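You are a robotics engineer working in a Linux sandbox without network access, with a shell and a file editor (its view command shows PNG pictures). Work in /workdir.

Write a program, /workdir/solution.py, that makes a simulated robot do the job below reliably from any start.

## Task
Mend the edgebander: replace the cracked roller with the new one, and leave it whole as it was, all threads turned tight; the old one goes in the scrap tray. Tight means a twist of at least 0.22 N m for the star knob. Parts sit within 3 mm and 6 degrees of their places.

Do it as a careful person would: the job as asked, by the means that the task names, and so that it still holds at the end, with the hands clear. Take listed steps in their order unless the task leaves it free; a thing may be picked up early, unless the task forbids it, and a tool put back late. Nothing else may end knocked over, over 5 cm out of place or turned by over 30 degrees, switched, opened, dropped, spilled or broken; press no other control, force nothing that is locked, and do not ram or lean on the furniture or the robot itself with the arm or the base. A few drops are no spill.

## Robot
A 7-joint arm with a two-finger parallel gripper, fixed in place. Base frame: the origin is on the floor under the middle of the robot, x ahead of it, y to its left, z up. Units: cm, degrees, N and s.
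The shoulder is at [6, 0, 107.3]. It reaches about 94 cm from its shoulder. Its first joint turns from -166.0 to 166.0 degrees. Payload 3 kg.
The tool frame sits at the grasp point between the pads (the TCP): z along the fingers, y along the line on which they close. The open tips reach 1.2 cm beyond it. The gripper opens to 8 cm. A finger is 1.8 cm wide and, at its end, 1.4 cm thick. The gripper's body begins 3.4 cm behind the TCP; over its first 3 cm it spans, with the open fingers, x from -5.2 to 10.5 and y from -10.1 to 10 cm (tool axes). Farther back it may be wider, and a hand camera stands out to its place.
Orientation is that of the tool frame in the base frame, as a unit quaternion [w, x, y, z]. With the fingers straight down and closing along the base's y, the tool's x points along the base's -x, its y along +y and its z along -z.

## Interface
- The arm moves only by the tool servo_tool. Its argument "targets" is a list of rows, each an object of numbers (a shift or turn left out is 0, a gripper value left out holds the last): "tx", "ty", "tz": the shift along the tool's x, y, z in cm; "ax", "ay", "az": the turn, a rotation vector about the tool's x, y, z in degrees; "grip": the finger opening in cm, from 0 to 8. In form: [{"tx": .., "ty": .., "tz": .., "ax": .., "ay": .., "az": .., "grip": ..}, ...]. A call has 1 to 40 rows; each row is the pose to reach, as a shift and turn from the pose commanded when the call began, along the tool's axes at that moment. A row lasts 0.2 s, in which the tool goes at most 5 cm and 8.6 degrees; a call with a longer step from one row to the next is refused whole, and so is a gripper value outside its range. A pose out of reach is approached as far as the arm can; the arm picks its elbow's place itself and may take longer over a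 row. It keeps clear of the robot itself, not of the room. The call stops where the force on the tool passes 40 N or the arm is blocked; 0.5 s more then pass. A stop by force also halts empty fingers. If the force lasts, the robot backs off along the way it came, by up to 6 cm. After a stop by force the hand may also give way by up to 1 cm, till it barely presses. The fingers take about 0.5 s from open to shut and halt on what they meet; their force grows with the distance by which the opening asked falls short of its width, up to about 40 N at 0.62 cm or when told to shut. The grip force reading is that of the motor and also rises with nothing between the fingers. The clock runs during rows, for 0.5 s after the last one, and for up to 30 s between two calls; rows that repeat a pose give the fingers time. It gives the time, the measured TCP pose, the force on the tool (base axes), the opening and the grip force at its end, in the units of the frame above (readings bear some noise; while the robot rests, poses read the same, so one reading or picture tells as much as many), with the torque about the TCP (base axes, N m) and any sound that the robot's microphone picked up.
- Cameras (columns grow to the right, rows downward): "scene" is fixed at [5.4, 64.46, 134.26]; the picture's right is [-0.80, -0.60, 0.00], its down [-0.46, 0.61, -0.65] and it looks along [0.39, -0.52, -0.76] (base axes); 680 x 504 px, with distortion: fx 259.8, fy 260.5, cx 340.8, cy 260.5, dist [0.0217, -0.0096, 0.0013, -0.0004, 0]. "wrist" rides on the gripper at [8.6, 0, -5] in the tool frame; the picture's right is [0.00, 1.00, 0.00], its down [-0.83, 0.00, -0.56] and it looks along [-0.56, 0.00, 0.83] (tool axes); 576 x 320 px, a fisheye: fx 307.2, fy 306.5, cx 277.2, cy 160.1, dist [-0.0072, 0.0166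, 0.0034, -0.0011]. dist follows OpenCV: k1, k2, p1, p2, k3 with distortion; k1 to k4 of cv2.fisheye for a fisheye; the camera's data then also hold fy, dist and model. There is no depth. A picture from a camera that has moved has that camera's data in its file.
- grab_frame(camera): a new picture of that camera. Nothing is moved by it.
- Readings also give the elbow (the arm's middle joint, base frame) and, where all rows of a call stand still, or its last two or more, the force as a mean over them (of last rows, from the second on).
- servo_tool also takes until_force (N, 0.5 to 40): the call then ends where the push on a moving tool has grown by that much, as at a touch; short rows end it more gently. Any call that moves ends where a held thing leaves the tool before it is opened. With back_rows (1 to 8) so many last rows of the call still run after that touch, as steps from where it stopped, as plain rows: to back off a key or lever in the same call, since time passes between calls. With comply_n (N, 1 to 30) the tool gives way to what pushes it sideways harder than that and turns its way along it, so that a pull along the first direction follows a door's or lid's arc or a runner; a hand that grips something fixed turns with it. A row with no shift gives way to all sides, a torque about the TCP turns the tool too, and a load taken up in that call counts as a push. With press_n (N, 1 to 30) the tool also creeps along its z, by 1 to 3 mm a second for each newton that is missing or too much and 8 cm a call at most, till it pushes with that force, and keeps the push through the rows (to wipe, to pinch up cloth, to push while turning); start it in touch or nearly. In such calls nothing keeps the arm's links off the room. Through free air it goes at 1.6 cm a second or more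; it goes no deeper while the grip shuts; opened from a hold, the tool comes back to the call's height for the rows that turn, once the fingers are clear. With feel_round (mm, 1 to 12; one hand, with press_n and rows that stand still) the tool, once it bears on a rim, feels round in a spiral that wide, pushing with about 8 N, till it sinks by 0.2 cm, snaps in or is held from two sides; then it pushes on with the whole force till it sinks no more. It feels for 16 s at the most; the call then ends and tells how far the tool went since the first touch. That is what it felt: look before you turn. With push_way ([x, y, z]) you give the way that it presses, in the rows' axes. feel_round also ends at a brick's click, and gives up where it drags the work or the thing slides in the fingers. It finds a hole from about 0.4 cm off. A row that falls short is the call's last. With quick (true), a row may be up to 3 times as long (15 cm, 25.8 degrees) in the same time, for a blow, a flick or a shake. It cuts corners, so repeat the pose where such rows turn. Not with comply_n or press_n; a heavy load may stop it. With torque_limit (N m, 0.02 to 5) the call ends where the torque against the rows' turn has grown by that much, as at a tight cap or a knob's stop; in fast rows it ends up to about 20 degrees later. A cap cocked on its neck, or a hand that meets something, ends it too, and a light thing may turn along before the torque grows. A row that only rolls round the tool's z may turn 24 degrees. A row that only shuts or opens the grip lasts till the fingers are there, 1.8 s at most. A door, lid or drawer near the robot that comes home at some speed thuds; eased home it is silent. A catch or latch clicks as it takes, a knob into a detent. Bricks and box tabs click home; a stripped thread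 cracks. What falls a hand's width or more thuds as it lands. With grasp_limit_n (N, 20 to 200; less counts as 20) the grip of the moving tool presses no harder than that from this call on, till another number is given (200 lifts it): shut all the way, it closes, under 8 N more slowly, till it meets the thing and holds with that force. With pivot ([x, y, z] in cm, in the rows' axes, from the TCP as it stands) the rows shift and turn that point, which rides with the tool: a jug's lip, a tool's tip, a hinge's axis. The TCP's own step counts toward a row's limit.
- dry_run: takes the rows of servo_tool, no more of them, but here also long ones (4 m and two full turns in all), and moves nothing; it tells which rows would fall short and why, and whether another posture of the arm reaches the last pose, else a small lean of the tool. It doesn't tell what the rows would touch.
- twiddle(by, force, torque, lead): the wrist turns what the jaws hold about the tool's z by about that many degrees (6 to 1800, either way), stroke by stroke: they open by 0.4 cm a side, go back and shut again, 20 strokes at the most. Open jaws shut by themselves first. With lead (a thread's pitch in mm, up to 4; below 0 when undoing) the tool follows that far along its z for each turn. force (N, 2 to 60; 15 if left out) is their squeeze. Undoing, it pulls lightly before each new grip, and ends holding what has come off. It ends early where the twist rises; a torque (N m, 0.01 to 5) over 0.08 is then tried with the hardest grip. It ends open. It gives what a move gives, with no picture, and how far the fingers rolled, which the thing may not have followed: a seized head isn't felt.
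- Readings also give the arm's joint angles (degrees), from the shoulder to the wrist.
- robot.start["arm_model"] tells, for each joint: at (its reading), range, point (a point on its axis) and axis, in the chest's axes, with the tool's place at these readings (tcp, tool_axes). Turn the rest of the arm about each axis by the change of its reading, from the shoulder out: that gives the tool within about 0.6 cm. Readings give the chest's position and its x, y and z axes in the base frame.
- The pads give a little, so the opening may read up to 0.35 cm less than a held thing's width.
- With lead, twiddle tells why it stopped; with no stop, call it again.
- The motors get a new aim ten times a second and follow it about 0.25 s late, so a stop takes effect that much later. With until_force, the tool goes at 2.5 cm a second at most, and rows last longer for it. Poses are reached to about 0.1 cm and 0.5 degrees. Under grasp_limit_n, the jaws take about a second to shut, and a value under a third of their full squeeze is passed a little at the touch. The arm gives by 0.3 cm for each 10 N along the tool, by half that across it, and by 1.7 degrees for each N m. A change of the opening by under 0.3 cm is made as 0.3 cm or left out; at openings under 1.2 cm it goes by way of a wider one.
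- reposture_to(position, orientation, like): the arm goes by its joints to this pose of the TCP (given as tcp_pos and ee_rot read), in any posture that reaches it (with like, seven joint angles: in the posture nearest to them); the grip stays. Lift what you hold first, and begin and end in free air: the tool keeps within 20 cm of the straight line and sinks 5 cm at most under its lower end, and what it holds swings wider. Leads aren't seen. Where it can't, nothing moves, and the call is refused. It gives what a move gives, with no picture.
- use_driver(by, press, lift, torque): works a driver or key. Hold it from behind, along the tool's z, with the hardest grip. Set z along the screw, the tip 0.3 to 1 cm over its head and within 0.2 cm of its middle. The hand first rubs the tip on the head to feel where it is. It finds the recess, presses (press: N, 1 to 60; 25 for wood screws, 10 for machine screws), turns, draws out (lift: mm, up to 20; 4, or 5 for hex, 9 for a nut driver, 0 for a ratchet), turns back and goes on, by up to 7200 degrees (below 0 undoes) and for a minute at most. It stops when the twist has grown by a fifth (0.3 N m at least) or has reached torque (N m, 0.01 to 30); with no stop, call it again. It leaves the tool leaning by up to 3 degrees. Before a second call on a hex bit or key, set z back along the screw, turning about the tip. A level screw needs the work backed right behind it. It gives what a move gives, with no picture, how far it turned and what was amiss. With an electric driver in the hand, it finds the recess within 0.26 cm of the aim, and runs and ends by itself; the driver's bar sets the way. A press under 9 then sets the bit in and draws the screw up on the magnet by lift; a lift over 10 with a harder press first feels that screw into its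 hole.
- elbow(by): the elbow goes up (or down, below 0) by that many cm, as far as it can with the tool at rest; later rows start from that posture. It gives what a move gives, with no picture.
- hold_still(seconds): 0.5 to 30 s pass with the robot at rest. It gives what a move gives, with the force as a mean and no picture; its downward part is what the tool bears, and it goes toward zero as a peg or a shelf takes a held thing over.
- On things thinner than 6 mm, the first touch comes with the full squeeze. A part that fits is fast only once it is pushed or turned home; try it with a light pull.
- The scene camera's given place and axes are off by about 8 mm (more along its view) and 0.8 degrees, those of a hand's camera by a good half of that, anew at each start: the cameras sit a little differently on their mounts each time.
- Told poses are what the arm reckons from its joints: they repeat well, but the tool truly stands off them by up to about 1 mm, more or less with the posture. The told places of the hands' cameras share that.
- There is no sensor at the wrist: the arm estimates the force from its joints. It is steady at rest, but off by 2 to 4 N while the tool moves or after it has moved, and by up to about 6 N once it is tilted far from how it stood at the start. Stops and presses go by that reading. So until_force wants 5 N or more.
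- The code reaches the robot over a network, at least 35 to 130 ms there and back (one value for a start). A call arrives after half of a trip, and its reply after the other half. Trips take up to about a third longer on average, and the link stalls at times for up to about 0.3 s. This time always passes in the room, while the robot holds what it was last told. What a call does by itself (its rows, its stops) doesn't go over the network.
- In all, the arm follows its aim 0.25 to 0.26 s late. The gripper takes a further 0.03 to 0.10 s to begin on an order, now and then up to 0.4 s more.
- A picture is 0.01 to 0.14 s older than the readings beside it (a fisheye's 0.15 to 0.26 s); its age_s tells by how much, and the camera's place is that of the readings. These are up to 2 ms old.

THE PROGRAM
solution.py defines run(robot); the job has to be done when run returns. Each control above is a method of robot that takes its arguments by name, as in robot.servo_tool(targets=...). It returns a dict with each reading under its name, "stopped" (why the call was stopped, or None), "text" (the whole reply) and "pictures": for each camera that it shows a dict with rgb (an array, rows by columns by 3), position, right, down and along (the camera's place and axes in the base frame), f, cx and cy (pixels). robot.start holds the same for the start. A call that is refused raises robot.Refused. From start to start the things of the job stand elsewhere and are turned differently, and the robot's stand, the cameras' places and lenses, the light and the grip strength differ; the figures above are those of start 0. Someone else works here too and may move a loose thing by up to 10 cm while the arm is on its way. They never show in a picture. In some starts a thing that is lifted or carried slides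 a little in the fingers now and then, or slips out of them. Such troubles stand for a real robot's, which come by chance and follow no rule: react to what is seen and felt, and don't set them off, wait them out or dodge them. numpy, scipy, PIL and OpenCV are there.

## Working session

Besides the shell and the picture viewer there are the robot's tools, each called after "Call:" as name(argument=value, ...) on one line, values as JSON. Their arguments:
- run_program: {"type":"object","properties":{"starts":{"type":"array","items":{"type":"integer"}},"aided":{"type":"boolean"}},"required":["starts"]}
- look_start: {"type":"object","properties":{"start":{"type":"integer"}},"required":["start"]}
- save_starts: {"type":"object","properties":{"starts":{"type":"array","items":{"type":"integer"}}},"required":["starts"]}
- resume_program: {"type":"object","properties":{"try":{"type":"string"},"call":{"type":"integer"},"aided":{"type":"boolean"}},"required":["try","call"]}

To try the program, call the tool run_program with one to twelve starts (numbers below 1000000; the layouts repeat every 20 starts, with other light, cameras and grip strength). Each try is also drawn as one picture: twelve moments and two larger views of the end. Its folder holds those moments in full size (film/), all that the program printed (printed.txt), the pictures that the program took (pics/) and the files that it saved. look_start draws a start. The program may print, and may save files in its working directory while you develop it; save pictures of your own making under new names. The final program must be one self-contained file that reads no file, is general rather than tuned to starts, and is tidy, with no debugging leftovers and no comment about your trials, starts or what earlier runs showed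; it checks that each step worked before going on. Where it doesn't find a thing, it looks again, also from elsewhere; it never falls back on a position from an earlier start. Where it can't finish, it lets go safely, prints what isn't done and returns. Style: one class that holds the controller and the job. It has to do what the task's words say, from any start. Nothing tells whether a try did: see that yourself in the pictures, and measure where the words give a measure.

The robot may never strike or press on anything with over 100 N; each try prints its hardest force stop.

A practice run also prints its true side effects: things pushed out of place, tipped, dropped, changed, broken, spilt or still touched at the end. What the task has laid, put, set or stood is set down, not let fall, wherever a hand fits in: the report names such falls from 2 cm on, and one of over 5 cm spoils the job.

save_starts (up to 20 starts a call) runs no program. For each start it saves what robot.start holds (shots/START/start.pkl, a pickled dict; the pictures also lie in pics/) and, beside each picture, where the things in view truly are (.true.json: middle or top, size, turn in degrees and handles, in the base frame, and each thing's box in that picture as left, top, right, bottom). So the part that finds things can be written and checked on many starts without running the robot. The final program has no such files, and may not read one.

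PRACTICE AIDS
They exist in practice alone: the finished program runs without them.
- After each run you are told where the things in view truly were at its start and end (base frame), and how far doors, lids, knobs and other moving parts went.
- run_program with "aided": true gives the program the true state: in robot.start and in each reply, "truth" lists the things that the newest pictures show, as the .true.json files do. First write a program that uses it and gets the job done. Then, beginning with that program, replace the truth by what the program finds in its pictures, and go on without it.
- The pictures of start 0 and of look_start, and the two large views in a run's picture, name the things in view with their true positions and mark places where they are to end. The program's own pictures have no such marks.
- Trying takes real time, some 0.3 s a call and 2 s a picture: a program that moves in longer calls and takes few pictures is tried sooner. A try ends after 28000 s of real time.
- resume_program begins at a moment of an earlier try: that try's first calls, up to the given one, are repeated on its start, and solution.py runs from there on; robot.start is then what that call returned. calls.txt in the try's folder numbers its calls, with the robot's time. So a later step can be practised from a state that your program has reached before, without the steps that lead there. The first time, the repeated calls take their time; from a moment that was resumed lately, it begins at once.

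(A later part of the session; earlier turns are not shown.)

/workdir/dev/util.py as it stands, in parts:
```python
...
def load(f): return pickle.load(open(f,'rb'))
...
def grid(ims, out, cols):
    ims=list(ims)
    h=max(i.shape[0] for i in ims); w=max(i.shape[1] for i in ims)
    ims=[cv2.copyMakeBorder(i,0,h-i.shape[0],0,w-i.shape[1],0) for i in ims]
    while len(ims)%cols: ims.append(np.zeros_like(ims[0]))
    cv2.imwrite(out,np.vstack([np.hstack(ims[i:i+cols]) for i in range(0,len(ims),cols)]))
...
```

View /tmp/a.png

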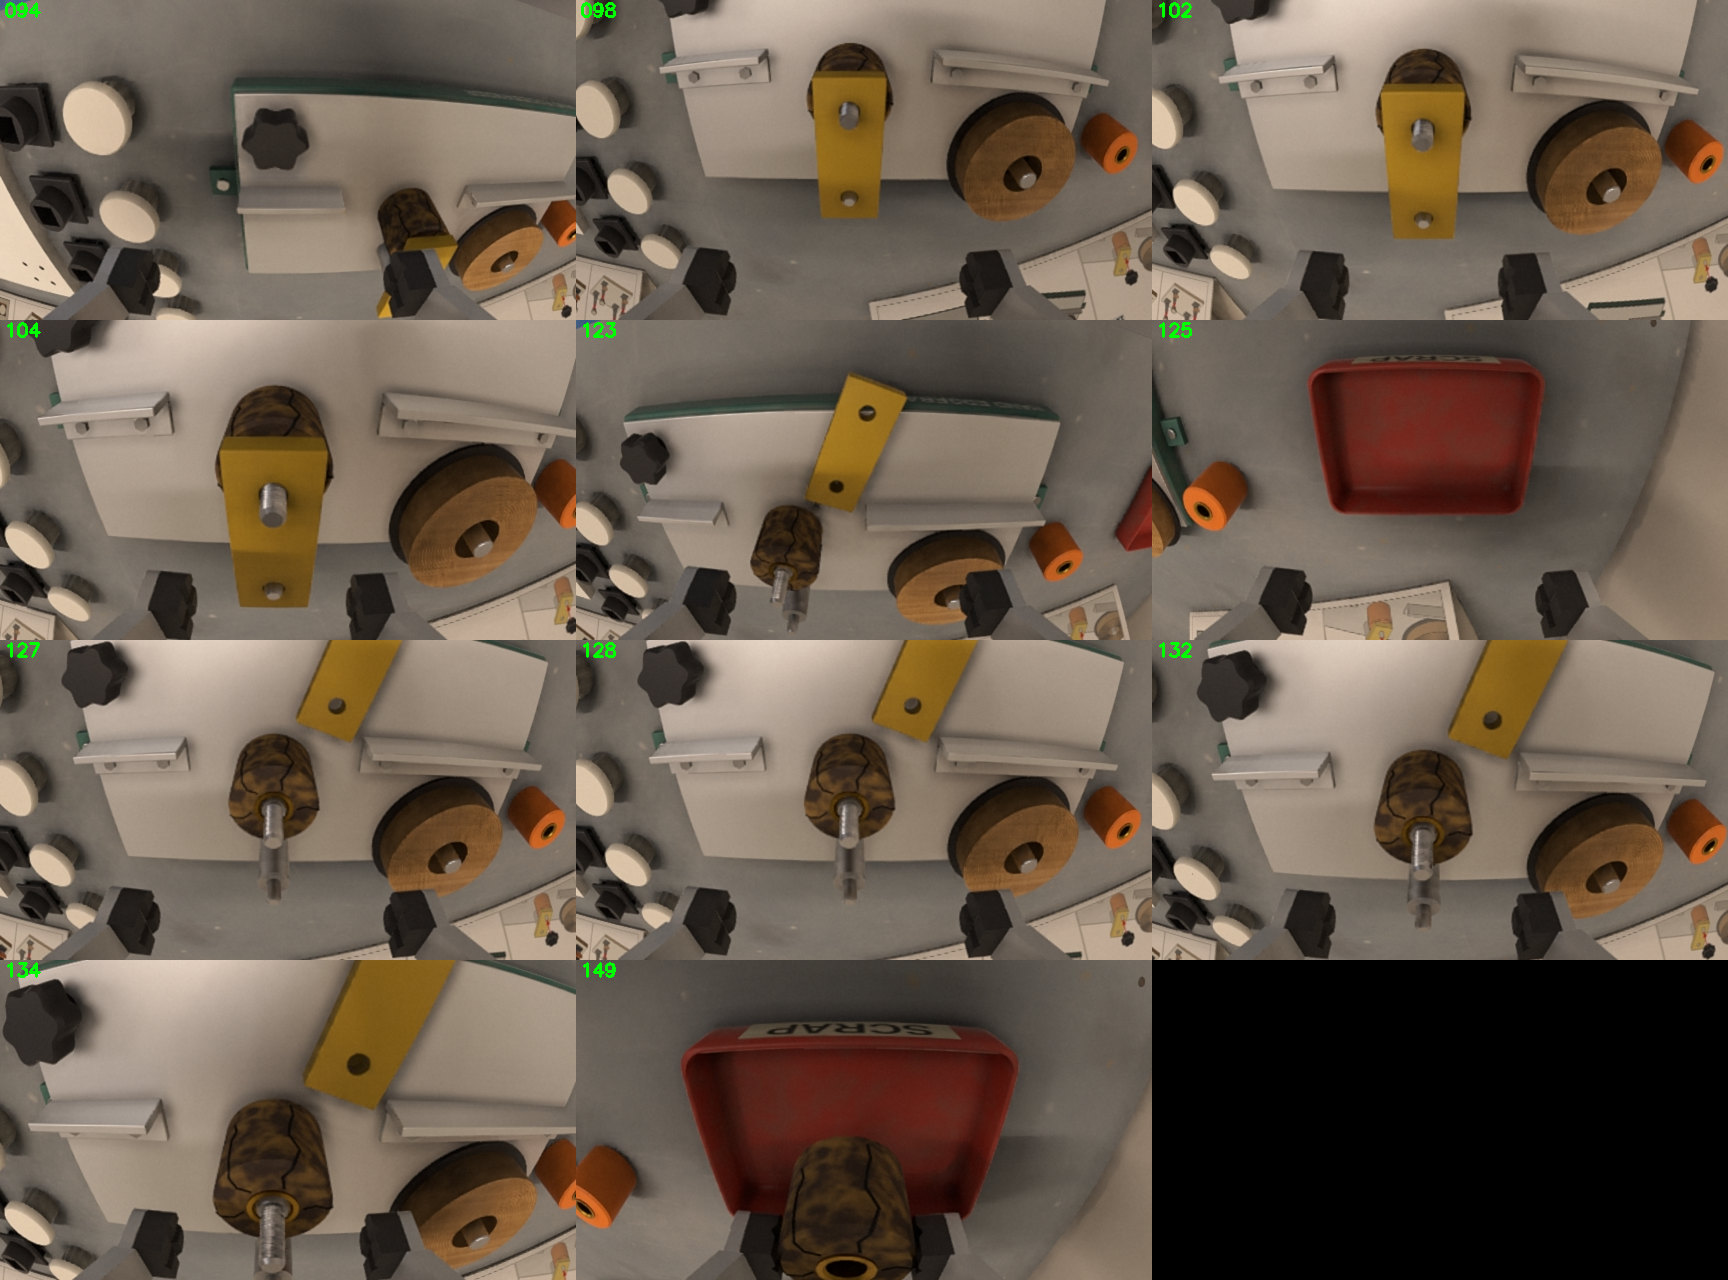

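```bash
cd /workdir; sed -n '78,104p' runs/030_start244/calls.txt; cat > solution.py <<'E'
def run(robot):
    print(robot.start["text"][:900])
    r = robot.grab_frame(camera="wrist")
    for t in r["truth"]:
        if "bar" in str(t.get("name", t)):
            print(t)
E
grep -h -o '"name": "bridge bar"[^}]*' shots/4/pics/*.true.json shots/0/pics/*.true.json 2>/dev/null | head
```

```text
78 297.6 s servo_tool
79 299.3 s servo_tool
80 299.4 s grab_frame
81 299.7 s dry_run
82 300.6 s servo_tool
83 301.8 s servo_tool
84 301.9 s grab_frame
85 304.0 s servo_tool
86 304.1 s grab_frame
87 306.8 s servo_tool
88 307.8 s servo_tool
89 308.7 s servo_tool
90 309.7 s servo_tool
91 311.5 s servo_tool
92 313.6 s servo_tool
93 313.9 s dry_run
94 315.1 s servo_tool
95 317.3 s servo_tool
96 320.9 s servo_tool
97 324.2 s servo_tool
98 325.2 s servo_tool
99 326.5 s servo_tool
100 330.0 s servo_tool
101 330.9 s servo_tool
102 332.5 s servo_tool
103 332.6 s grab_frame
104 336.4 s servo_tool
"name": "bridge bar", "centre": [35.4, -43.9, 81.6], "size": [3.2, 8.2, 1.0], "yaw": -135.0, "tilt": 0, "foot_top_z": [81.1, 82.1], "box": [338, 364, 360, 383]
"name": "bridge bar", "centre": [35.4, -43.9, 81.6], "size": [3.2, 8.2, 1.0], "yaw": -135.0, "tilt": 0, "foot_top_z": [81.1, 82.1], "box": [141, 12, 210, 88]
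"name": "bridge bar", "centre": [40.4, 46.0, 81.6], "size": [3.2, 8.2, 1.0], "yaw": -45.0, "tilt": 0, "foot_top_z": [81.1, 82.1], "box": [258, 283, 293, 298]
"name": "bridge bar", "centre": [40.4, 46.0, 81.6], "size": [3.2, 8.2, 1.0], "yaw": -45.0, "tilt": 0, "foot_top_z": [81.1, 82.1], "box": [495, 54, 533, 116]
```

Call:
resume_program(try="030_start244", call=94, aided=true)

```text
start 244: the program ran to its end; ended at 315 s after 1 calls; force stops 0; side effects: eb bridge is still touched; picture: runs/033_start244/film.png
truly, at the start (base frame, cm): roller middle [53.2, -29.0, 76.1], turned 127.0 degrees; bridge bar middle [35.4, -43.9, 81.6], turned -135.0 degrees; star knob middle [33.7, -42.1, 83.2], turned -135.0 degrees; cracked roller middle [33.7, -42.1, 78.9], turned -135.0 degrees; scrap top [62.2, -14.1, 74.4], turned -135.0 degrees; screw foot middle [13.9, -51.8, 75.6], turned -135.0 degrees; screw foot middle [19.9, -57.8, 75.6], turned -135.0 degrees; leg socket middle [8.0, -57.8, 75.7], turned -141.0 degrees; screw foot middle [26.0, -63.9, 75.6], turned -135.0 degrees; leg socket middle [14.0, -63.8, 75.7], turned -137.0 degrees; leg socket middle [20.0, -69.8, 75.7], turned -133.0 degrees; screw foot middle [32.0, -69.9, 75.6], turned -135.0 degrees; leg socket middle [26.0, -75.8, 75.7], turned -129.0 degrees
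truly, at the end (base frame, cm): roller middle [53.2, -29.0, 76.1], turned 127.0 degrees; bridge bar middle [35.4, -43.9, 85.5], turned -135.0 degrees; star knob middle [22.7, -44.4, 77.5], turned 74.0 degrees; cracked roller middle [33.7, -42.1, 78.9], turned -135.0 degrees; scrap top [62.2, -14.1, 74.4], turned -135.0 degrees; screw foot middle [19.9, -57.8, 75.6], turned -135.0 degrees; screw foot middle [26.0, -63.9, 75.6], turned -135.0 degrees; screw foot middle [13.9, -51.8, 75.6], turned -135.0 degrees; screw foot middle [32.0, -69.9, 75.6], turned -135.0 degrees; leg socket middle [14.0, -63.8, 75.7], turned -137.0 degrees; leg socket middle [20.0, -69.8, 75.7], turned -133.0 degrees; leg socket middle [8.0, -57.8, 75.7], turned -141.0 degrees; leg socket middle [26.0, -75.8, 75.7], turned -129.0 degrees; edgebander leaflet middle [73.8, -46.5, 87.3], turned -116.0 degrees; scrap tray middle [62.2, -14.1, 75.4], turned -135.0 degrees
time_s: 315.1
tcp_pos: [35.42, -43.97, 86.46]
ee_rot: [0.003, 0.383, 0.924, 0.001]
ft_force: [-1.7, 0.5, -0.6]
ft_torque: [-0.07, -0.09, 0.09]
opening: 3.13
finger_force: 29.1
joint angles: [-84.8, 18.4, 27.5, 131.6, -15.2, 32.7, -0.5]
elbow: [11.29, -16.51, 134.98]
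joints allow a turn about the tool's z of: [130.0, -240.0]
chest position: [-0.01, 0.01, 107.3]
chest axes: [[1.0, 0.0, 0.0], [0.0, 1.0, 0.0], [0.0, 0.0, 1.0]]
{'name': 'bridge bar', 'centre': [35.4, -43.9, 85.5], 'size': [3.2, 8.2, 1.0], 'yaw': -135.0, 'tilt': 0, 'foot_top_z': [85.0, 86.0]}
```

Call:
resume_program(try="030_start244", call=96, aided=true)

```text
start 244: the program ran to its end; ended at 321 s after 1 calls; force stops 0; side effects: eb bridge is still touched; picture: runs/034_start244/film.png
truly, at the start (base frame, cm): roller middle [53.2, -29.0, 76.1], turned 127.0 degrees; bridge bar middle [35.4, -43.9, 81.6], turned -135.0 degrees; star knob middle [33.7, -42.1, 83.2], turned -135.0 degrees; cracked roller middle [33.7, -42.1, 78.9], turned -135.0 degrees; scrap top [62.2, -14.1, 74.4], turned -135.0 degrees; screw foot middle [13.9, -51.8, 75.6], turned -135.0 degrees; screw foot middle [19.9, -57.8, 75.6], turned -135.0 degrees; leg socket middle [8.0, -57.8, 75.7], turned -141.0 degrees; screw foot middle [26.0, -63.9, 75.6], turned -135.0 degrees; leg socket middle [14.0, -63.8, 75.7], turned -137.0 degrees; leg socket middle [20.0, -69.8, 75.7], turned -133.0 degrees; screw foot middle [32.0, -69.9, 75.6], turned -135.0 degrees; leg socket middle [26.0, -75.8, 75.7], turned -129.0 degrees
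truly, at the end (base frame, cm): roller middle [53.2, -29.0, 76.1], turned 127.0 degrees; bridge bar middle [32.1, -34.9, 78.5], turned -155.0 degrees; star knob middle [22.7, -44.4, 77.5], turned 74.0 degrees; cracked roller middle [33.7, -42.1, 78.9], turned -135.0 degrees; scrap top [62.2, -14.1, 74.4], turned -135.0 degrees; screw foot middle [13.9, -51.8, 75.6], turned -135.0 degrees; screw foot middle [19.9, -57.8, 75.6], turned -135.0 degrees; screw foot middle [26.0, -63.9, 75.6], turned -135.0 degrees; leg socket middle [8.0, -57.8, 75.7], turned -141.0 degrees; leg socket middle [14.0, -63.8, 75.7], turned -137.0 degrees; screw foot middle [32.0, -69.9, 75.6], turned -135.0 degrees; scrap tray middle [62.2, -14.1, 75.4], turned -135.0 degrees; leg socket middle [20.0, -69.8, 75.7], turned -133.0 degrees; leg socket middle [26.0, -75.8, 75.7], turned -129.0 degrees; edgebander leaflet middle [73.8, -46.5, 87.3], turned -116.0 degrees
time_s: 320.9
tcp_pos: [32.16, -34.99, 79.45]
ee_rot: [0.001, 0.538, 0.843, -0.001]
ft_force: [-0.5, 0.0, 1.2]
ft_torque: [-0.11, 0.01, 0.18]
opening: 3.13
finger_force: 29.1
joint angles: [-78.4, 18.5, 20.6, 147.5, -23.6, 16.2, 29.1]
elbow: [12.29, -16.41, 134.78]
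joints allow a turn about the tool's z of: [150.0, -270.0]
chest position: [-0.01, 0.01, 107.3]
chest axes: [[1.0, 0.0, 0.0], [0.0, 1.0, 0.0], [0.0, 0.0, 1.0]]
{'name': 'bridge bar', 'centre': [32.1, -34.9, 78.5], 'size': [3.2, 8.2, 1.0], 'yaw': -155.0, 'tilt': 0, 'foot_top_z': [77.9, 79.0]}
```

Call:
resume_program(try="030_start244", call=101, aided=true)

```text
start 244: the program ran to its end; ended at 331 s after 1 calls; force stops 0; side effects: none; picture: runs/035_start244/film.png
truly, at the start (base frame, cm): roller middle [53.2, -29.0, 76.1], turned 127.0 degrees; bridge bar middle [35.4, -43.9, 81.6], turned -135.0 degrees; star knob middle [33.7, -42.1, 83.2], turned -135.0 degrees; cracked roller middle [33.7, -42.1, 78.9], turned -135.0 degrees; scrap top [62.2, -14.1, 74.4], turned -135.0 degrees; screw foot middle [13.9, -51.8, 75.6], turned -135.0 degrees; screw foot middle [19.9, -57.8, 75.6], turned -135.0 degrees; leg socket middle [8.0, -57.8, 75.7], turned -141.0 degrees; screw foot middle [26.0, -63.9, 75.6], turned -135.0 degrees; leg socket middle [14.0, -63.8, 75.7], turned -137.0 degrees; leg socket middle [20.0, -69.8, 75.7], turned -133.0 degrees; screw foot middle [32.0, -69.9, 75.6], turned -135.0 degrees; leg socket middle [26.0, -75.8, 75.7], turned -129.0 degrees
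truly, at the end (base frame, cm): roller middle [53.2, -29.0, 76.1], turned 127.0 degrees; bridge bar middle [32.2, -34.9, 76.9], turned -155.0 degrees; star knob middle [22.7, -44.4, 77.5], turned 74.0 degrees; cracked roller middle [33.7, -42.1, 78.9], turned -135.0 degrees; scrap top [62.2, -14.1, 74.4], turned -135.0 degrees; screw foot middle [13.9, -51.8, 75.6], turned -135.0 degrees; screw foot middle [19.9, -57.8, 75.6], turned -135.0 degrees; screw foot middle [26.0, -63.9, 75.6], turned -135.0 degrees; leg socket middle [8.0, -57.8, 75.7], turned -141.0 degrees; leg socket middle [14.0, -63.8, 75.7], turned -137.0 degrees; screw foot middle [32.0, -69.9, 75.6], turned -135.0 degrees; scrap tray middle [62.2, -14.1, 75.4], turned -135.0 degrees; leg socket middle [20.0, -69.8, 75.7], turned -133.0 degrees; edgebander leaflet middle [73.8, -46.5, 87.3], turned -116.0 degrees; leg socket middle [26.0, -75.8, 75.7], turned -129.0 degrees
time_s: 330.9
tcp_pos: [32.17, -34.95, 87.47]
ee_rot: [0.002, 0.538, 0.843, 0.0]
ft_force: [-0.8, 0.6, 0.9]
mean force: [-0.76, 0.59, 0.91]
ft_torque: [-0.26, 0.02, -0.02]
opening: 8.0
finger_force: 0.1
joint angles: [-83.8, 3.4, 30.0, 149.8, -3.7, 27.1, 14.5]
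elbow: [11.09, -8.5, 138.41]
joints allow a turn about the tool's z of: [100.0, -260.0]
chest position: [-0.01, 0.01, 107.3]
chest axes: [[1.0, 0.0, 0.0], [0.0, 1.0, 0.0], [0.0, 0.0, 1.0]]
{'name': 'bridge bar', 'centre': [32.2, -34.9, 76.9], 'size': [3.2, 8.2, 1.0], 'yaw': -155.0, 'tilt': 0, 'foot_top_z': [76.4, 77.4]}
```

```bash
cd /workdir; sed -n '158,190p' runs/030_start244/calls.txt | tr '\n' ';'; echo; paste <(grep grab_frame runs/030_start244/calls.txt | cut -d' ' -f1) <(ls runs/030_start244/pics | grep png | tail -n +3) | sed -n '36,46p'
```

```text
158 423.9 s servo_tool;159 424.7 s servo_tool;160 426.1 s servo_tool;161 428.5 s servo_tool;162 429.4 s servo_tool;163 429.5 s grab_frame;164 431.1 s servo_tool;165 431.2 s grab_frame;166 431.5 s grab_frame;167 431.7 s dry_run;168 432.8 s servo_tool;169 434.3 s servo_tool;170 436.8 s servo_tool;171 436.8 s grab_frame;172 438.9 s servo_tool;173 439.0 s grab_frame;174 441.7 s servo_tool;175 442.7 s servo_tool;176 443.6 s servo_tool;177 444.6 s servo_tool;178 446.4 s servo_tool;179 447.7 s servo_tool;180 450.6 s servo_tool;181 451.5 s servo_tool;182 453.5 s servo_tool;183 455.1 s servo_tool;184 456.0 s servo_tool;185 457.6 s servo_tool;186 457.7 s grab_frame;187 458.9 s servo_tool;188 459.0 s grab_frame;189 460.4 s servo_tool;190 460.4 s grab_frame;
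144	167_wrist.png
153	176_wrist.png
163	187_wrist.png
165	189_wrist.png
166	190_wrist.png
171	196_wrist.png
173	198_wrist.png
186	211_wrist.png
188	213_wrist.png
190	216_wrist.png
193	219_wrist.png
```

Call:
resume_program(try="030_start244", call=172, aided=true)

```text
start 244: the program ran to its end; ended at 429 s after 1 calls; force stops 2, the hardest at 53 N; side effects: none; picture: runs/036_start244/film.png
truly, at the start (base frame, cm): roller middle [53.2, -29.0, 76.1], turned 127.0 degrees; bridge bar middle [35.4, -43.9, 81.6], turned -135.0 degrees; star knob middle [33.7, -42.1, 83.2], turned -135.0 degrees; cracked roller middle [33.7, -42.1, 78.9], turned -135.0 degrees; scrap top [62.2, -14.1, 74.4], turned -135.0 degrees; screw foot middle [13.9, -51.8, 75.6], turned -135.0 degrees; screw foot middle [19.9, -57.8, 75.6], turned -135.0 degrees; leg socket middle [8.0, -57.8, 75.7], turned -141.0 degrees; screw foot middle [26.0, -63.9, 75.6], turned -135.0 degrees; leg socket middle [14.0, -63.8, 75.7], turned -137.0 degrees; leg socket middle [20.0, -69.8, 75.7], turned -133.0 degrees; screw foot middle [32.0, -69.9, 75.6], turned -135.0 degrees; leg socket middle [26.0, -75.8, 75.7], turned -129.0 degrees
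truly, at the end (base frame, cm): roller middle [56.8, -26.5, 76.1], turned 128.0 degrees; bridge bar middle [32.2, -34.9, 76.9], turned -155.0 degrees; star knob middle [22.7, -44.4, 77.5], turned 74.0 degrees; cracked roller middle [62.2, -14.2, 76.5], turned -135.0 degrees; scrap top [62.2, -14.1, 74.4], turned -135.0 degrees; screw foot middle [13.9, -51.8, 75.6], turned -135.0 degrees; screw foot middle [19.9, -57.8, 75.6], turned -135.0 degrees; screw foot middle [26.0, -63.9, 75.6], turned -135.0 degrees; scrap tray middle [62.2, -14.1, 75.4], turned -135.0 degrees; leg socket middle [8.0, -57.8, 75.7], turned -141.0 degrees; screw foot middle [32.0, -69.9, 75.6], turned -135.0 degrees; leg socket middle [14.0, -63.8, 75.7], turned -137.0 degrees; leg socket middle [20.0, -69.8, 75.7], turned -133.0 degrees; edgebander leaflet middle [73.8, -46.5, 87.3], turned -116.0 degrees; leg socket middle [26.0, -75.8, 75.7], turned -129.0 degrees
time_s: 428.5
tcp_pos: [34.56, -32.81, 83.83]
ee_rot: [0.001, 0.525, 0.851, 0.009]
ft_force: [1.0, -0.5, 1.0]
ft_torque: [-0.06, 0.18, 0.07]
opening: 5.16
finger_force: 0.1
joint angles: [-85.5, 10.9, 33.6, 149.4, -13.6, 22.3, 23.6]
elbow: [11.59, -12.31, 136.98]
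joints allow a turn about the tool's z of: [100.0, -270.0]
chest position: [-0.01, 0.01, 107.3]
chest axes: [[1.0, 0.0, 0.0], [0.0, 1.0, 0.0], [0.0, 0.0, 1.0]]
stops so far: 2, the hardest at 53 N
{'name': 'bridge bar', 'centre': [32.2, -34.9, 76.9], 'size': [3.2, 8.2, 1.0], 'yaw': -155.0, 'tilt': 0, 'foot_top_z': [76.4, 77.4]}
```

```bash
cd /workdir; cp dev/final_v4.py solution.py; mkdir -p dev/src_v4; cp src/*.py dev/src_v4/; cat dev/campaign.py; cat dev/trace.py; cat dev/util.py; cat dev/results.py
```

```text
# ================= development only: drop campaign =================
_C = dict(armed=None, counts={KNOB: 3, BAR: 5, OLD: 2, NEW: 2})
_rows0 = Mender.rows
def _rows(self, steps, **options):
    steps = np.asarray(steps, float)
    if _C['armed'] is not None and self.held:
        way = np.linalg.norm(steps[:, :2] if self.held != NEW else steps[:, :3], axis=1)
        if way[-1] > 0.5 or self.held == NEW:
            if way[-1] < _C['armed'] and len(steps) > 2 and (self.held in (NEW, OLD)):
                _C['armed'] -= way[-1]
            else:
                k = min(int(np.searchsorted(way, _C['armed'])), len(steps) - 1)
                _C['armed'] = None
                rows = as_rows(steps[:k + 2])
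                rows[k]['grip'] = self.reading['opening'] + 0.7
                self.reading = self.robot.servo_tool(targets=rows, **options)
                _log('INJECT slip of', self.held, _pl(self.held_place))
                return self.work(self.robot.servo_tool, targets=[{'grip': 0}])
    return _rows0(self, steps, **options)
Mender.rows = _rows
def _recover(m, name):
    for n in range(ATTEMPTS - 1):
        if m.attempt('x', m.pick_square, name):
            return n + 1
        m.let_go()
    return 0
def _campaign(m, name, rng):
    if not _recover(m, name): return
    for _ in range(_C['counts'][name]):
        def drop():
            if name == NEW:
                m.set_down(m.facing(m.machine @ level(rng.uniform(-14, 8), rng.uniform(23, 30), BENCH_Z + 2.1)))
                m.pick_square(NEW)
                _C['armed'] = rng.uniform(2, 16)
                m.thread_onto_spindle()
            else:
                m.travel(raised(m.facing(m.machine @ THINGS[name].seat), entry_of(name) + 1.0) @ inverse(m.hold))
                _C['armed'] = rng.uniform(0, 1) ** 1.5 * {KNOB: 10, BAR: 6, OLD: 10}[name]
                if name == OLD: m.travel(raised(m.facing(m.places[TRAY]), 5) @ inverse(m.hold))
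                else: m.park()
        m.attempt('drop', drop); _C['armed'] = None
        m.let_go()
        t = m.reading['time_s']; n = _recover(m, name)
        _log('RESULT', name, n, 'in %.0f s' % (m.reading['time_s'] - t))
        if not n: return
    if name == OLD:
        m.attempt('x', lambda: m.set_down(m.facing(raised(m.places[TRAY], TRAY_FLOOR + 2.1))))
    m.let_go()
def run(robot):
    import sys, os
    sys.stdout = open(os.devnull, 'w')
    m = Mender(_Proxy(robot)); _M[0] = m
    rng = np.random.default_rng(int(robot.start['pictures']['scene']['rgb'].astype(np.int64).sum()))
    m.survey(); m.find(NEW); m.find(TRAY)
    for name in (KNOB, BAR, OLD, NEW):
        _campaign(m, name, rng)


# ================= development only: logging =================
import pickle as _pk, functools as _ft, time as _time
_LOG = open('log.txt', 'w')
_M = [None]
_TN = {'roller': NEW, 'cracked roller': OLD, 'bridge bar': BAR, 'star knob': KNOB}
def _log(*a):
    print(*a, file=_LOG, flush=True)
def _pl(P):
    m = _M[0]
    if m is not None and m.machine is not None: P = inverse(m.machine) @ P
    return '(%.2f %.2f %.2f y%.1f t%.1f)' % (*P[:3, 3], yaw_of(P), tilt_of(P))
def _fmt(x):
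    if isinstance(x, np.ndarray) and x.shape == (4, 4): return _pl(x)
    if isinstance(x, SimpleNamespace): return 'view'
    if isinstance(x, (float, np.floating)): return '%.2f' % x
    if isinstance(x, (list, tuple)): return '[' + ' '.join(map(_fmt, x[:6])) + ']'
    return str(x)
def _hp(H):
    return '(%.2f %.2f %.2f | %.1f %.1f %.1f)' % (*H[:3, 3], *turn_of(H @ DOWN))
class _Proxy:
    def __init__(s, robot):
        s._r = robot; s.start = robot.start; s.Refused = robot.Refused; s.n = 0; s.truth = {}; s.calls = 0
    def __getattr__(s, name):
        f = getattr(s._r, name)
        def g(**k):
            s.calls += 1
            try: o = f(**k)
            except s.Refused as e:
                _log('      REFUSED', name, e); raise
            m = _M[0]
            if name == 'dry_run':
                s.calls += 0
                if 'every row' not in o['text']: _log('      dry', o['text'][:120])
            elif name == 'grab_frame':
                s.n += 1; pic = o['pictures'][k['camera']]
                _pk.dump(dict(pic=pic, tcp=m.reading['tcp_pos'], rot=m.reading['ee_rot'], opening=m.reading['opening'], truth=o.get('truth'),
                              machine=m.machine, mount=m.mount, places=dict(m.places), held=m.held, hold=m.hold), open('p%03d.pkl' % s.n, 'wb'))
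                out = ''
                for t in o.get('truth') or []:
                    if t['name'] in _TN:
                        key = (t['centre'], t['yaw'], t['tilt'])
                        if s.truth.get(t['name']) != key:
                            s.truth[t['name']] = key
                            c = np.array(t['centre'], float)
                            if m.held == _TN[t['name']]:
                                out += ' TRUE-HELD %s %s t%s' % (t['name'], carry(inverse(m.tool), c).round(2), t['tilt'])
                            elif m.machine is not None:
                                out += ' TRUE %s %s y%.0f t%s' % (t['name'], carry(inverse(m.machine), c).round(2), wrap(t['yaw'] + 90 - yaw_of(m.machine)), t['tilt'])
                            else: out += ' TRUE %s %s' % (t['name'], key)
                _log('      #%d pic %d %s%s' % (s.calls, s.n, k['camera'], out))
            else:
                q = o['ee_rot']; T = pose(o['tcp_pos'], Rotation.from_quat(np.roll(q, -1)).as_rotvec(degrees=True))
                opts = {a: b for a, b in k.items() if a != 'targets'}
                extra = [l for l in o['text'].split('chest axes')[-1].split('\n')[1:] if l.strip() and not l.startswith(('stopped', 'joints allow', 'truth', 'stops so far'))]
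                _log('      #%d %s t%.0f %s %s o%.2f F%s Tz%.2f q7 %.0f %s %s' % (s.calls, name[:5], o['time_s'], opts or '', _pl(T @ DOWN), o['opening'], o['ft_force'], o['ft_torque'][2], o['joint angles'][-1],
                     'STOP ' + o['stopped'][:110] if o['stopped'] else '', ' | '.join(extra)[:400]))
            return o
        return g
def _trace(name, post=None):
    f = getattr(Mender, name)
    @_ft.wraps(f)
    def g(self, *a, **k):
        _M[0] = self
        if post is None: _log('%s %s' % (name, _fmt(a)))
        try: r = f(self, *a, **k)
        except Setback as e:
            if not getattr(e, 'seen', 0): _log('SETBACK in', name, ':', e); e.seen = 1
            raise
        if post: 
            line = post(self, a, r)
            if line: _log('   %s %s' % (name, line))
        return r
    setattr(Mender, name, g)
for _n in 'mend survey take_off scrap_old_roller fit fasten_knob find inspect draw_clear pick park set_down thread_onto_spindle let_go'.split():
    if hasattr(Mender, _n): _trace(_n)
_trace('set_machine', lambda s, a, r: '%s %.2f mount %s %s' % (s.machine[:3, 3].round(2), yaw_of(s.machine), s.mount[:3, 3].round(2), turn_of(s.mount).round(2)))
_trace('measure', lambda s, a, r: '%s %.2f %s' % (a[0], r[0], _pl(r[1])) if r[0] > 0.3 or len(a[1]) == 1 else None)
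_trace('recognise', lambda s, a, r: '%s %s' % (a[0], _pl(s.places[a[0]]) if r else 'NO'))
_trace('measure_hold', lambda s, a, r: '%s' % (_hp(s.hold),))
_trace('plan_grasp', lambda s, a, r: None if a[1] is not s.places.get(a[0]) else 'none' if r[1] is None else '%s' % _fmt([a[1] @ r[1] @ DOWN, r[2]]))
_fo = fit_outlines
def fit_outlines(views, place, outlines, *a, **k):
    r = _fo(views, place, outlines, *a, **k)
    if outlines[0][2] == 'bright': _log('   machine fit %.2f %s' % (r[2], _pl(r[0])))
    return r
def run(robot):
    t = _time.process_time()
    m = Mender(_Proxy(robot)); _M[0] = m
    m.mend()
    _log('cpu %.0f s' % (_time.process_time() - t))
import pickle, glob, sys, importlib
sys.path.insert(0,'/workdir/dev')
from lib import *
def load(f): return pickle.load(open(f,'rb'))
def tool_of(d):
    q=d['rot']; T=np.eye(4); T[:3,:3]=Rotation.from_quat([q[1],q[2],q[3],q[0]]).as_matrix(); T[:3,3]=d['tcp']; return T
def lview(f, opening=None, mount=None):
    d=load(f); T=tool_of(d)
    v=make_view(d['pic'], [(T, fingers(opening or d.get('opening',8)))] if d['pic']['model']=='fisheye' else None); v.raw=d['pic']['rgb']; v.tool=T; v.truth=d.get('truth')
    if mount is not None: v.camera=v.camera@mount
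    return v
def draw(v, items, s=2, edges=None):
    im=cv2.resize(v.raw[:,:,::-1],None,fx=s,fy=s,interpolation=cv2.INTER_CUBIC)
    for place,shapes,col in items:
        for sh in ([shapes] if len(shapes)<4 else [[x] for x in shapes]):
            P=silhouette(sh,carry(inverse(place),v.camera[:3,3]))[0]
            for p in project(v,carry(place,P)):
                if np.abs(p).max()<2000: cv2.circle(im,tuple(((p+.5)*s*4-2).astype(int)),3,col,-1,cv2.LINE_AA,2)
    return im
def grid(ims, out, cols):
    ims=list(ims)
    h=max(i.shape[0] for i in ims); w=max(i.shape[1] for i in ims)
    ims=[cv2.copyMakeBorder(i,0,h-i.shape[0],0,w-i.shape[1],0) for i in ims]
    while len(ims)%cols: ims.append(np.zeros_like(ims[0]))
    cv2.imwrite(out,np.vstack([np.hstack(ims[i:i+cols]) for i in range(0,len(ims),cols)]))
class _R:
    Refused=RuntimeError
    def dry_run(s, **k): return {'text': 'every row is in reach'}
    def __init__(s): s.start=load('/workdir/shots/0/start.pkl')
def state(f):
    "Mender with the state saved beside a picture, and its view"
    d=load(f); m=Mender(_R()); m.reading=dict(m.reading,tcp_pos=d['tcp'],ee_rot=d['rot'],opening=d['opening'])
    m.machine,m.mount,m.places,m.held,m.hold=d['machine'],d['mount'],d['places'],d['held'],d['hold']
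    v=lview(f,mount=d['mount'] if d['pic']['model']=='fisheye' else None)
    return m,v
def pl(m,P):
    P=inverse(m.machine)@P
    return '(%.2f %.2f %.2f y%.1f t%.1f)' % (*P[:3, 3], yaw_of(P), tilt_of(P))
import sys,glob,re
tot={}
for f in sorted(glob.glob('/workdir/runs/%s_start*/log.txt'%sys.argv[1])):
    cur=None
    for l in open(f):
        if l.startswith('INJECT slip of'):
            name=l[15:l.index(' (')]; cur=dict(name=name,at=l[l.index('('):].strip(),land=None,sb=[],hard=0,pic=None)
        if cur is None: continue
        key={'new roller':'roller'}.get(cur['name'],cur['name'])
        m=re.search(r'pic (\d+) .*TRUE %s (\[.*?\] y\S+ t\S+)'%key,l)
        if m and cur['land'] is None: cur['land']=re.sub(r' +',' ',m.group(2)); cur['pic']=m.group(1)
        if 'SETBACK' in l and 'slipped' not in l: cur['sb'].append({'too close':'drag','nowhere':'unseen','get through':'blocked','no room':'noroom','missed':'missed','no longer':'moved','stuck':'stuck','not stand':'nostand','reach':'reach','':l.split(':',1)[1].strip()[:30]}[next(k for k in('too close','nowhere','get through','no room','missed','no longer','stuck','not stand','reach','') if k in l)])
        if 'passed its limit' in l: cur['hard']+=1
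        if l.startswith('RESULT'):
            n=int(l.split(' in ')[0].split()[-1]); t=tot.setdefault(cur['name'],[0,0]); t[0]+=n>0; t[1]+=1
            if n!=1 or cur['hard'] or len(sys.argv)>2: print(f.split('/')[-2][9:],cur['name'].split()[-1 if 'roller' not in cur['name'] else 0],re.sub(r' y.*','',cur['at']),'-> p%s'%cur['pic'],cur['land'],'OK%d'%n if n else 'FAIL',' '.join(cur['sb']),'HARD%d'%cur['hard'] if cur['hard'] else '')
            cur=None
print(tot)
```

```bash
cd /workdir; python3 dev/results.py 029 all | cut -c1-170
```

```text
180 knob (-1.61 -2.43 9.85 -> p20 [-12.91 -3.31 -1.27] y-100 t180 OK1  
180 knob (-4.66 -6.96 9.88 -> p45 [-7.51 10.07 1.53] y153 t90 OK1  
180 knob (-5.45 -8.28 9.85 -> p68 [ -5.37 -15.73 -0.87] y9 t90 FAIL drag blocked blocked blocked 
180 bar (-0.85 1.57 9.10 -> p152 [2.62 5.23 1.73] y-176 t164 FAIL drag drag noroom noroom noroom HARD2
180 cracked (1.13 13.64 10.81 -> p168 [-14.49 3.47 -0.27] y3 t0 FAIL unseen noroom noroom unseen unseen 
180 new (4.40 28.21 4.53 -> p259 [ 4.44 28.36 0.13] y10 t0 OK1  
180 new (3.95 23.48 10.58 -> p269 [ 4.17 24.82 0.13] y12 t0 OK1  
181 knob (-2.59 -3.99 9.75 -> p20 [-15.07 -24.4 -1.34] y-118 t180 FAIL unseen unseen unseen unseen unseen 
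181 bar (-2.81 2.37 9.13 -> p218 [-1.99 3.24 1.36] y10 t40 FAIL unseen reach missed reach missed 
181 cracked (0.04 2.11 10.72 -> p262 [0.49 7.84 3.36] y99 t139 FAIL unseen unseen unseen unseen unseen 
181 new (7.97 26.15 6.64 -> p351 [ 7.91 26.15 -0.34] y-45 t0 OK1  
181 new (-0.74 28.93 10.57 -> pNone None OK1  
182 knob (-1.64 -2.45 9.80 -> p20 [-2.99 2.72 1.42] y-142 t90 OK2 drag 
182 knob (-4.56 -7.09 9.71 -> p43 [-10.54 -15.17 -0.98] y48 t90 OK3 moved moved 
182 knob (-1.60 -2.40 9.79 -> p75 [-3.41 -1.66 1.42] y-153 t90 OK2 drag 
182 bar (-2.80 2.41 9.07 -> p93 [2.95 2.87 3.22] y-140 t134 OK1  
182 bar (-4.49 3.13 9.09 -> p121 [-4.12 4.56 1.72] y20 t19 OK1  
182 bar (-4.53 3.17 9.13 -> p131 [-0.1 11.14 1.92] y-89 t90 FAIL unseen unseen unseen unseen unseen 
182 cracked (0.01 0.51 10.70 -> p207 [-0.02 0.04 2.42] y0 t0 OK1  
182 cracked (0.18 9.15 10.81 -> p214 [4.22 5.28 2.02] y-44 t90 FAIL drag drag drag drag drag 
182 new (3.07 23.96 8.57 -> p235 [ 3. 25.14 -0.38] y-163 t0 OK1  
182 new (-12.45 27.30 6.64 -> p245 [-103.66 56.59 -74.38] y-166 t90 FAIL unseen unseen unseen unseen unseen 
183 knob (-5.94 -9.15 9.76 -> p20 [-4.85 -7.57 1.05] y-150 t0 OK1  
183 knob (-5.44 -8.33 9.77 -> p30 [ -2.94 -18.68 -1.35] y31 t180 FAIL unseen unseen unseen unseen unseen 
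183 bar (-2.83 2.33 9.15 -> p214 [13.82 3.17 -1.95] y54 t0 OK3 drag blocked 
183 bar (-2.77 -2.38 9.11 -> p232 [ 5.41 -9.2 0.45] y70 t180 OK1  
183 bar (-2.77 -2.41 9.06 -> p239 [ 0.74 -4.39 1.85] y-151 t21 OK1  
183 bar (-4.57 -3.29 9.08 -> p249 [ 2.79 -19.03 -1.95] y66 t180 FAIL unseen unseen unseen unseen unseen 
183 cracked (-0.56 3.65 10.71 -> p325 [2.72 4.09 2.05] y-31 t90 FAIL drag drag drag noroom noroom 
183 new (-13.28 23.74 9.90 -> pNone None OK1  
186 knob (-4.58 -7.08 9.73 -> p20 [-19.96 0.46 -75.34] y-136 t180 FAIL unseen unseen unseen unseen unseen 
186 bar (-0.91 -1.61 9.12 -> p268 [ 3.45 -5.81 0.46] y135 t180 OK1  
186 bar (-0.94 -1.57 9.08 -> p278 [ 2.81 -8.01 0.46] y89 t0 OK2 drag 
186 bar (-2.80 -2.42 9.10 -> p288 [ 1.12 -5.74 1.86] y-32 t23 OK1  
186 bar (-2.73 -2.46 9.13 -> p300 [ 1.54 -2.92 1.56] y-91 t90 FAIL noroom noroom noroom noroom noroom 
186 cracked (0.03 0.53 10.69 -> p322 [-0.02 -0.09 2.46] y64 t0 OK1  
186 cracked (0.09 10.98 10.72 -> p332 [11.44 -1.5 -0.34] y155 t90 OK1  
186 new (0.84 23.34 10.64 -> p350 [ 0.81 26.07 -0.34] y-118 t0 OK1  
186 new (-10.27 27.04 5.38 -> p360 [-10.22 27.06 -0.34] y-118 t0 OK1  
187 knob (-5.44 -8.33 9.77 -> p20 [ -0.81 -22.42 -0.95] y82 t54 FAIL unseen unseen unseen unseen unseen 
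187 bar (0.79 -0.79 9.09 -> p208 [ 3.48 -8.48 0.65] y-173 t177 OK3 drag drag HARD1
187 bar (-2.81 -2.42 9.14 -> p221 [ 1.57 -3.32 1.55] y68 t90 FAIL drag missed missed missed missed 
187 cracked (0.09 9.17 10.67 -> p249 [11.03 4.76 0.35] y8 t59 FAIL drag drag drag drag drag 
187 new (-11.66 23.77 10.68 -> p274 [-11.63 23.95 -0.35] y-49 t180 OK1  
188 knob (-1.62 -2.49 9.79 -> p20 [ -4.57 -20.8 -1.36] y177 t0 FAIL unseen unseen unseen unseen unseen 
188 bar (-4.48 3.17 9.12 -> p224 [-5.87 8.99 0.44] y90 t180 OK2 drag 
188 bar (0.77 -0.78 9.00 -> p234 [2.56 0.22 5.14] y1 t180 OK1  
188 bar (-0.93 -1.55 9.12 -> p239 [ 1.31 -14.68 -0.56] y-105 t19 OK1  
188 bar (-4.47 -3.20 9.03 -> p251 [-2.83 -2. 1.54] y-99 t90 FAIL missed missed missed missed missed 
188 cracked (0.05 9.13 10.73 -> p273 [4.65 3.43 2.04] y10 t180 OK1  
188 cracked (0.00 3.13 10.65 -> p280 [3.45 3.42 2.04] y36 t90 FAIL drag drag drag drag noroom HARD2
188 new (-4.59 22.59 10.58 -> p305 [-4.92 24.4 -0.36] y137 t0 OK1  
188 new (-3.43 24.54 4.67 -> p315 [-3.32 24.6 -0.36] y136 t0 OK1  
193 knob (-3.65 -5.50 9.77 -> p20 [-32.88 58.57 -75.28] y-87 t180 FAIL unseen unseen unseen unseen unseen 
193 bar (-4.47 3.17 9.12 -> p210 [4.21 3.87 0.72] y-34 t3 FAIL noroom noroom noroom noroom noroom 
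193 cracked (0.10 5.89 10.75 -> p222 [0.39 3.3 3.02] y24 t26 OK3 moved moved 
193 cracked (0.02 1.98 10.71 -> p246 [-11.92 15.74 -0.38] y-66 t90 OK2 drag HARD1
193 new (-11.27 28.59 5.38 -> pNone None OK1  
193 new (2.56 25.35 10.54 -> p279 [ 2.64 26.92 -0.28] y164 t0 OK1  
{'star knob': [6, 13], 'bridge bar': [12, 20], 'cracked roller': [6, 12], 'new roller': [13, 14]}
```

```bash
cd /workdir; for a in "182 214" "183 325" "188 280" "187 249"; do set -- $a; echo "== $a"; awk -v p="pic $2 " 'index($0,p){f=1} f{print} f&&/^RESULT/{exit}' runs/029_start$1/log.txt | grep "TRUE cracked\|recognise\|press_n\|SETBACK" | sed 's/ F\[.*//; s/^ *//' | cut -c1-170 | head -16; done
```

```text
== 182 214
#857 pic 214 wrist TRUE bridge bar [-0.03 11.21  1.92] y-116 t90 TRUE cracked roller [4.22 5.28 2.02] y-44 t90
recognise cracked roller (4.38 5.19 2.10 y-44.0 t90.0)
recognise cracked roller (4.35 5.18 2.13 y-43.9 t90.0)
#872 servo t1394 {'press_n': 8, 'push_way': [0.0007656432102639038, -0.001847139233117414, 0.999998000931566]} (2.78 4.95 5.89 y-0.2 t0.8) o0.00
SETBACK in pick : the cracked roller lay too close to something
#877 pic 219 wrist TRUE cracked roller [3.65 4.71 2.02] y-45 t90
recognise cracked roller (3.75 4.69 2.12 y-45.3 t90.0)
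#887 servo t1415 {'press_n': 8, 'push_way': [-0.0044584848542354805, 0.0003116145328228275, 0.9999900123547174]} (5.61 4.75 5.87 y0.2 t0.2) o0.00
SETBACK in pick : the cracked roller lay too close to something
#892 pic 222 wrist TRUE cracked roller [4.01 5.06 2.02] y-47 t90
recognise cracked roller (4.08 4.98 2.12 y-46.7 t90.0)
#902 servo t1437 {'press_n': 8, 'push_way': [0.0040171529228882775, 0.005989719049366925, 0.9999739925358581]} (2.79 3.85 5.39 y-0.3 t0.4) o0.00
SETBACK in pick : the cracked roller lay too close to something
#907 pic 225 wrist TRUE cracked roller [3.79 4.85 2.02] y-47 t90
#913 servo t1455 {'press_n': 8, 'push_way': [0.002157324917103345, 0.005225520354760327, 0.9999840198154288]} (5.73 4.84 5.86 y0.2 t0.3) o0.00
SETBACK in pick : the cracked roller lay too close to something
== 183 325
#896 pic 325 wrist TRUE cracked roller [2.72 4.09 2.05] y-31 t90
recognise cracked roller (2.79 3.96 2.09 y-31.7 t90.0)
recognise cracked roller (2.82 4.02 2.09 y-31.1 t90.0)
#911 servo t1664 {'press_n': 8, 'push_way': [-0.0026127786080249885, 0.0010843231282923155, 0.9999959988076448]} (4.71 4.08 6.03 y0.0 t0.4) o0.00
SETBACK in pick : the cracked roller lay too close to something
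#916 pic 330 wrist TRUE cracked roller [2.72 4.09 2.05] y-32 t90
#921 servo t1681 {'press_n': 8, 'push_way': [-0.00076564321026413, 0.0018471392331173204, 0.999998000931566]} (4.61 4.17 6.01 y0.0 t0.4) o0.00
SETBACK in pick : the cracked roller lay too close to something
#926 pic 331 wrist TRUE cracked roller [2.65 4.16 2.05] y-33 t90
#931 servo t1698 {'press_n': 8, 'push_way': [0.0007656432102639038, -0.001847139233117414, 0.999998000931566]} (4.66 4.22 6.01 y0.0 t0.2) o0.00
SETBACK in pick : the cracked roller lay too close to something
#936 pic 332 wrist TRUE cracked roller [2.37 3.74 2.05] y-34 t90
SETBACK in draw_clear : the fingers have no room at the cracked roller
SETBACK in draw_clear : the fingers have no room at the cracked roller
== 188 280
#844 pic 280 wrist TRUE cracked roller [3.45 3.42 2.04] y36 t90
recognise cracked roller (3.36 3.14 2.07 y35.8 t90.0)
recognise cracked roller (3.38 3.19 2.07 y35.7 t90.0)
#859 servo t1593 {'press_n': 8, 'push_way': [0.001999996000007835, -1.9999960000078353e-06, 0.9999980000040002]} (3.94 3.70 5.27 y0.1 t0.1) o0.00
SETBACK in pick : the cracked roller lay too close to something
#864 pic 285 wrist TRUE cracked roller [3.45 3.72 1.94] y35 t90
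#870 servo t1611 {'press_n': 8, 'push_way': [0.001983958336875132, -0.008003831919529693, 0.9999660007139848]} (4.69 4.57 5.45 y-0.3 t0.3) o0.00
SETBACK in pick : the cracked roller lay too close to something
#875 pic 286 wrist TRUE cracked roller [3.94 4.13 2.04] y35 t90
recognise cracked roller (3.96 3.94 2.09 y35.8 t90.0)
#885 servo t1636 {'press_n': 8, 'push_way': [0.0019999900000495473, 3.999980000099095e-06, 0.9999980000100002]} (5.81 3.82 5.77 y0.5 t0.1) o0.00
SETBACK in pick : the cracked roller lay too close to something
#890 pic 289 wrist TRUE cracked roller [4.55 3.63 2.04] y35 t90
recognise cracked roller (4.50 3.36 2.09 y35.6 t90.0)
#900 servo t1658 {'press_n': 8, 'push_way': [-3.999980001309798e-06, -0.001999990000049996, 0.9999980000099997]} (5.05 3.48 5.35 y-0.2 t0.2) o0.00
SETBACK in pick : the cracked roller lay too close to something
== 187 249
#818 pic 249 wrist TRUE cracked roller [11.03  4.76  0.35] y8 t59
recognise cracked roller (11.10 4.63 0.26 y179.5 t120.1)
recognise cracked roller (11.19 4.79 0.11 y177.4 t121.4)
#916 servo t1395 {'press_n': 8, 'push_way': [0.2585760899791737, -0.0024727467695244143, 0.965987728293945]} (12.73 4.75 3.44 y0.0 t15.0) o0.00
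SETBACK in pick : the cracked roller lay too close to something
#921 pic 254 wrist TRUE cracked roller [11.03  4.76  0.35] y8 t60
#1013 servo t1417 {'press_n': 8, 'push_way': [0.25634326342723335, 0.0024486807332440713, 0.9665827099933785]} (12.70 4.72 3.48 y-0.2 t14.9) o0.00
SETBACK in pick : the cracked roller lay too close to something
#1109 servo t1439 {'press_n': 8, 'push_way': [0.25637757016452867, 0.0030258124616645843, 0.9665719766139917]} (12.58 4.69 4.05 y0.1 t14.9) o0.00
SETBACK in pick : the cracked roller lay too close to something
#1114 pic 256 wrist TRUE cracked roller [11.17  4.76  0.35] y7 t60
#1218 servo t1462 {'press_n': 8, 'push_way': [0.2632494605174831, 0.0013885984859474676, 0.9647267972496145]} (12.79 4.73 3.44 y-0.0 t15.3) o0.00
SETBACK in pick : the cracked roller lay too close to something
#1223 pic 257 wrist TRUE cracked roller [11.17  4.76  0.35] y8 t60
#1316 servo t1484 {'press_n': 8, 'push_way': [0.2591647125470964, -0.004643927275779031, 0.965821974128689]} (12.72 4.79 3.45 y-0.1 t15.2) o0.00
SETBACK in pick : the cracked roller lay too close to something
```

```bash
cd /workdir/dev; python3 - <<'E'
from util import *
ims=[]
for s,n in [(182,216),(183,327),(188,282),(187,251),(182,131),(186,300),(187,221),(188,251),(193,210),(180,152),(181,218),(181,262)]:
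    d=load(f'/workdir/runs/029_start{s}/p{n:03d}.pkl')
    im=d['pic']['rgb'][:,:,::-1].copy()
    im=cv2.resize(im,(504,280))
    cv2.putText(im,f'{s} p{n}',(4,16),0,0.6,(0,255,0),2)
    ims.append(im)
grid(ims,'/tmp/a.png',3)
E
```

```text
(no output)
```

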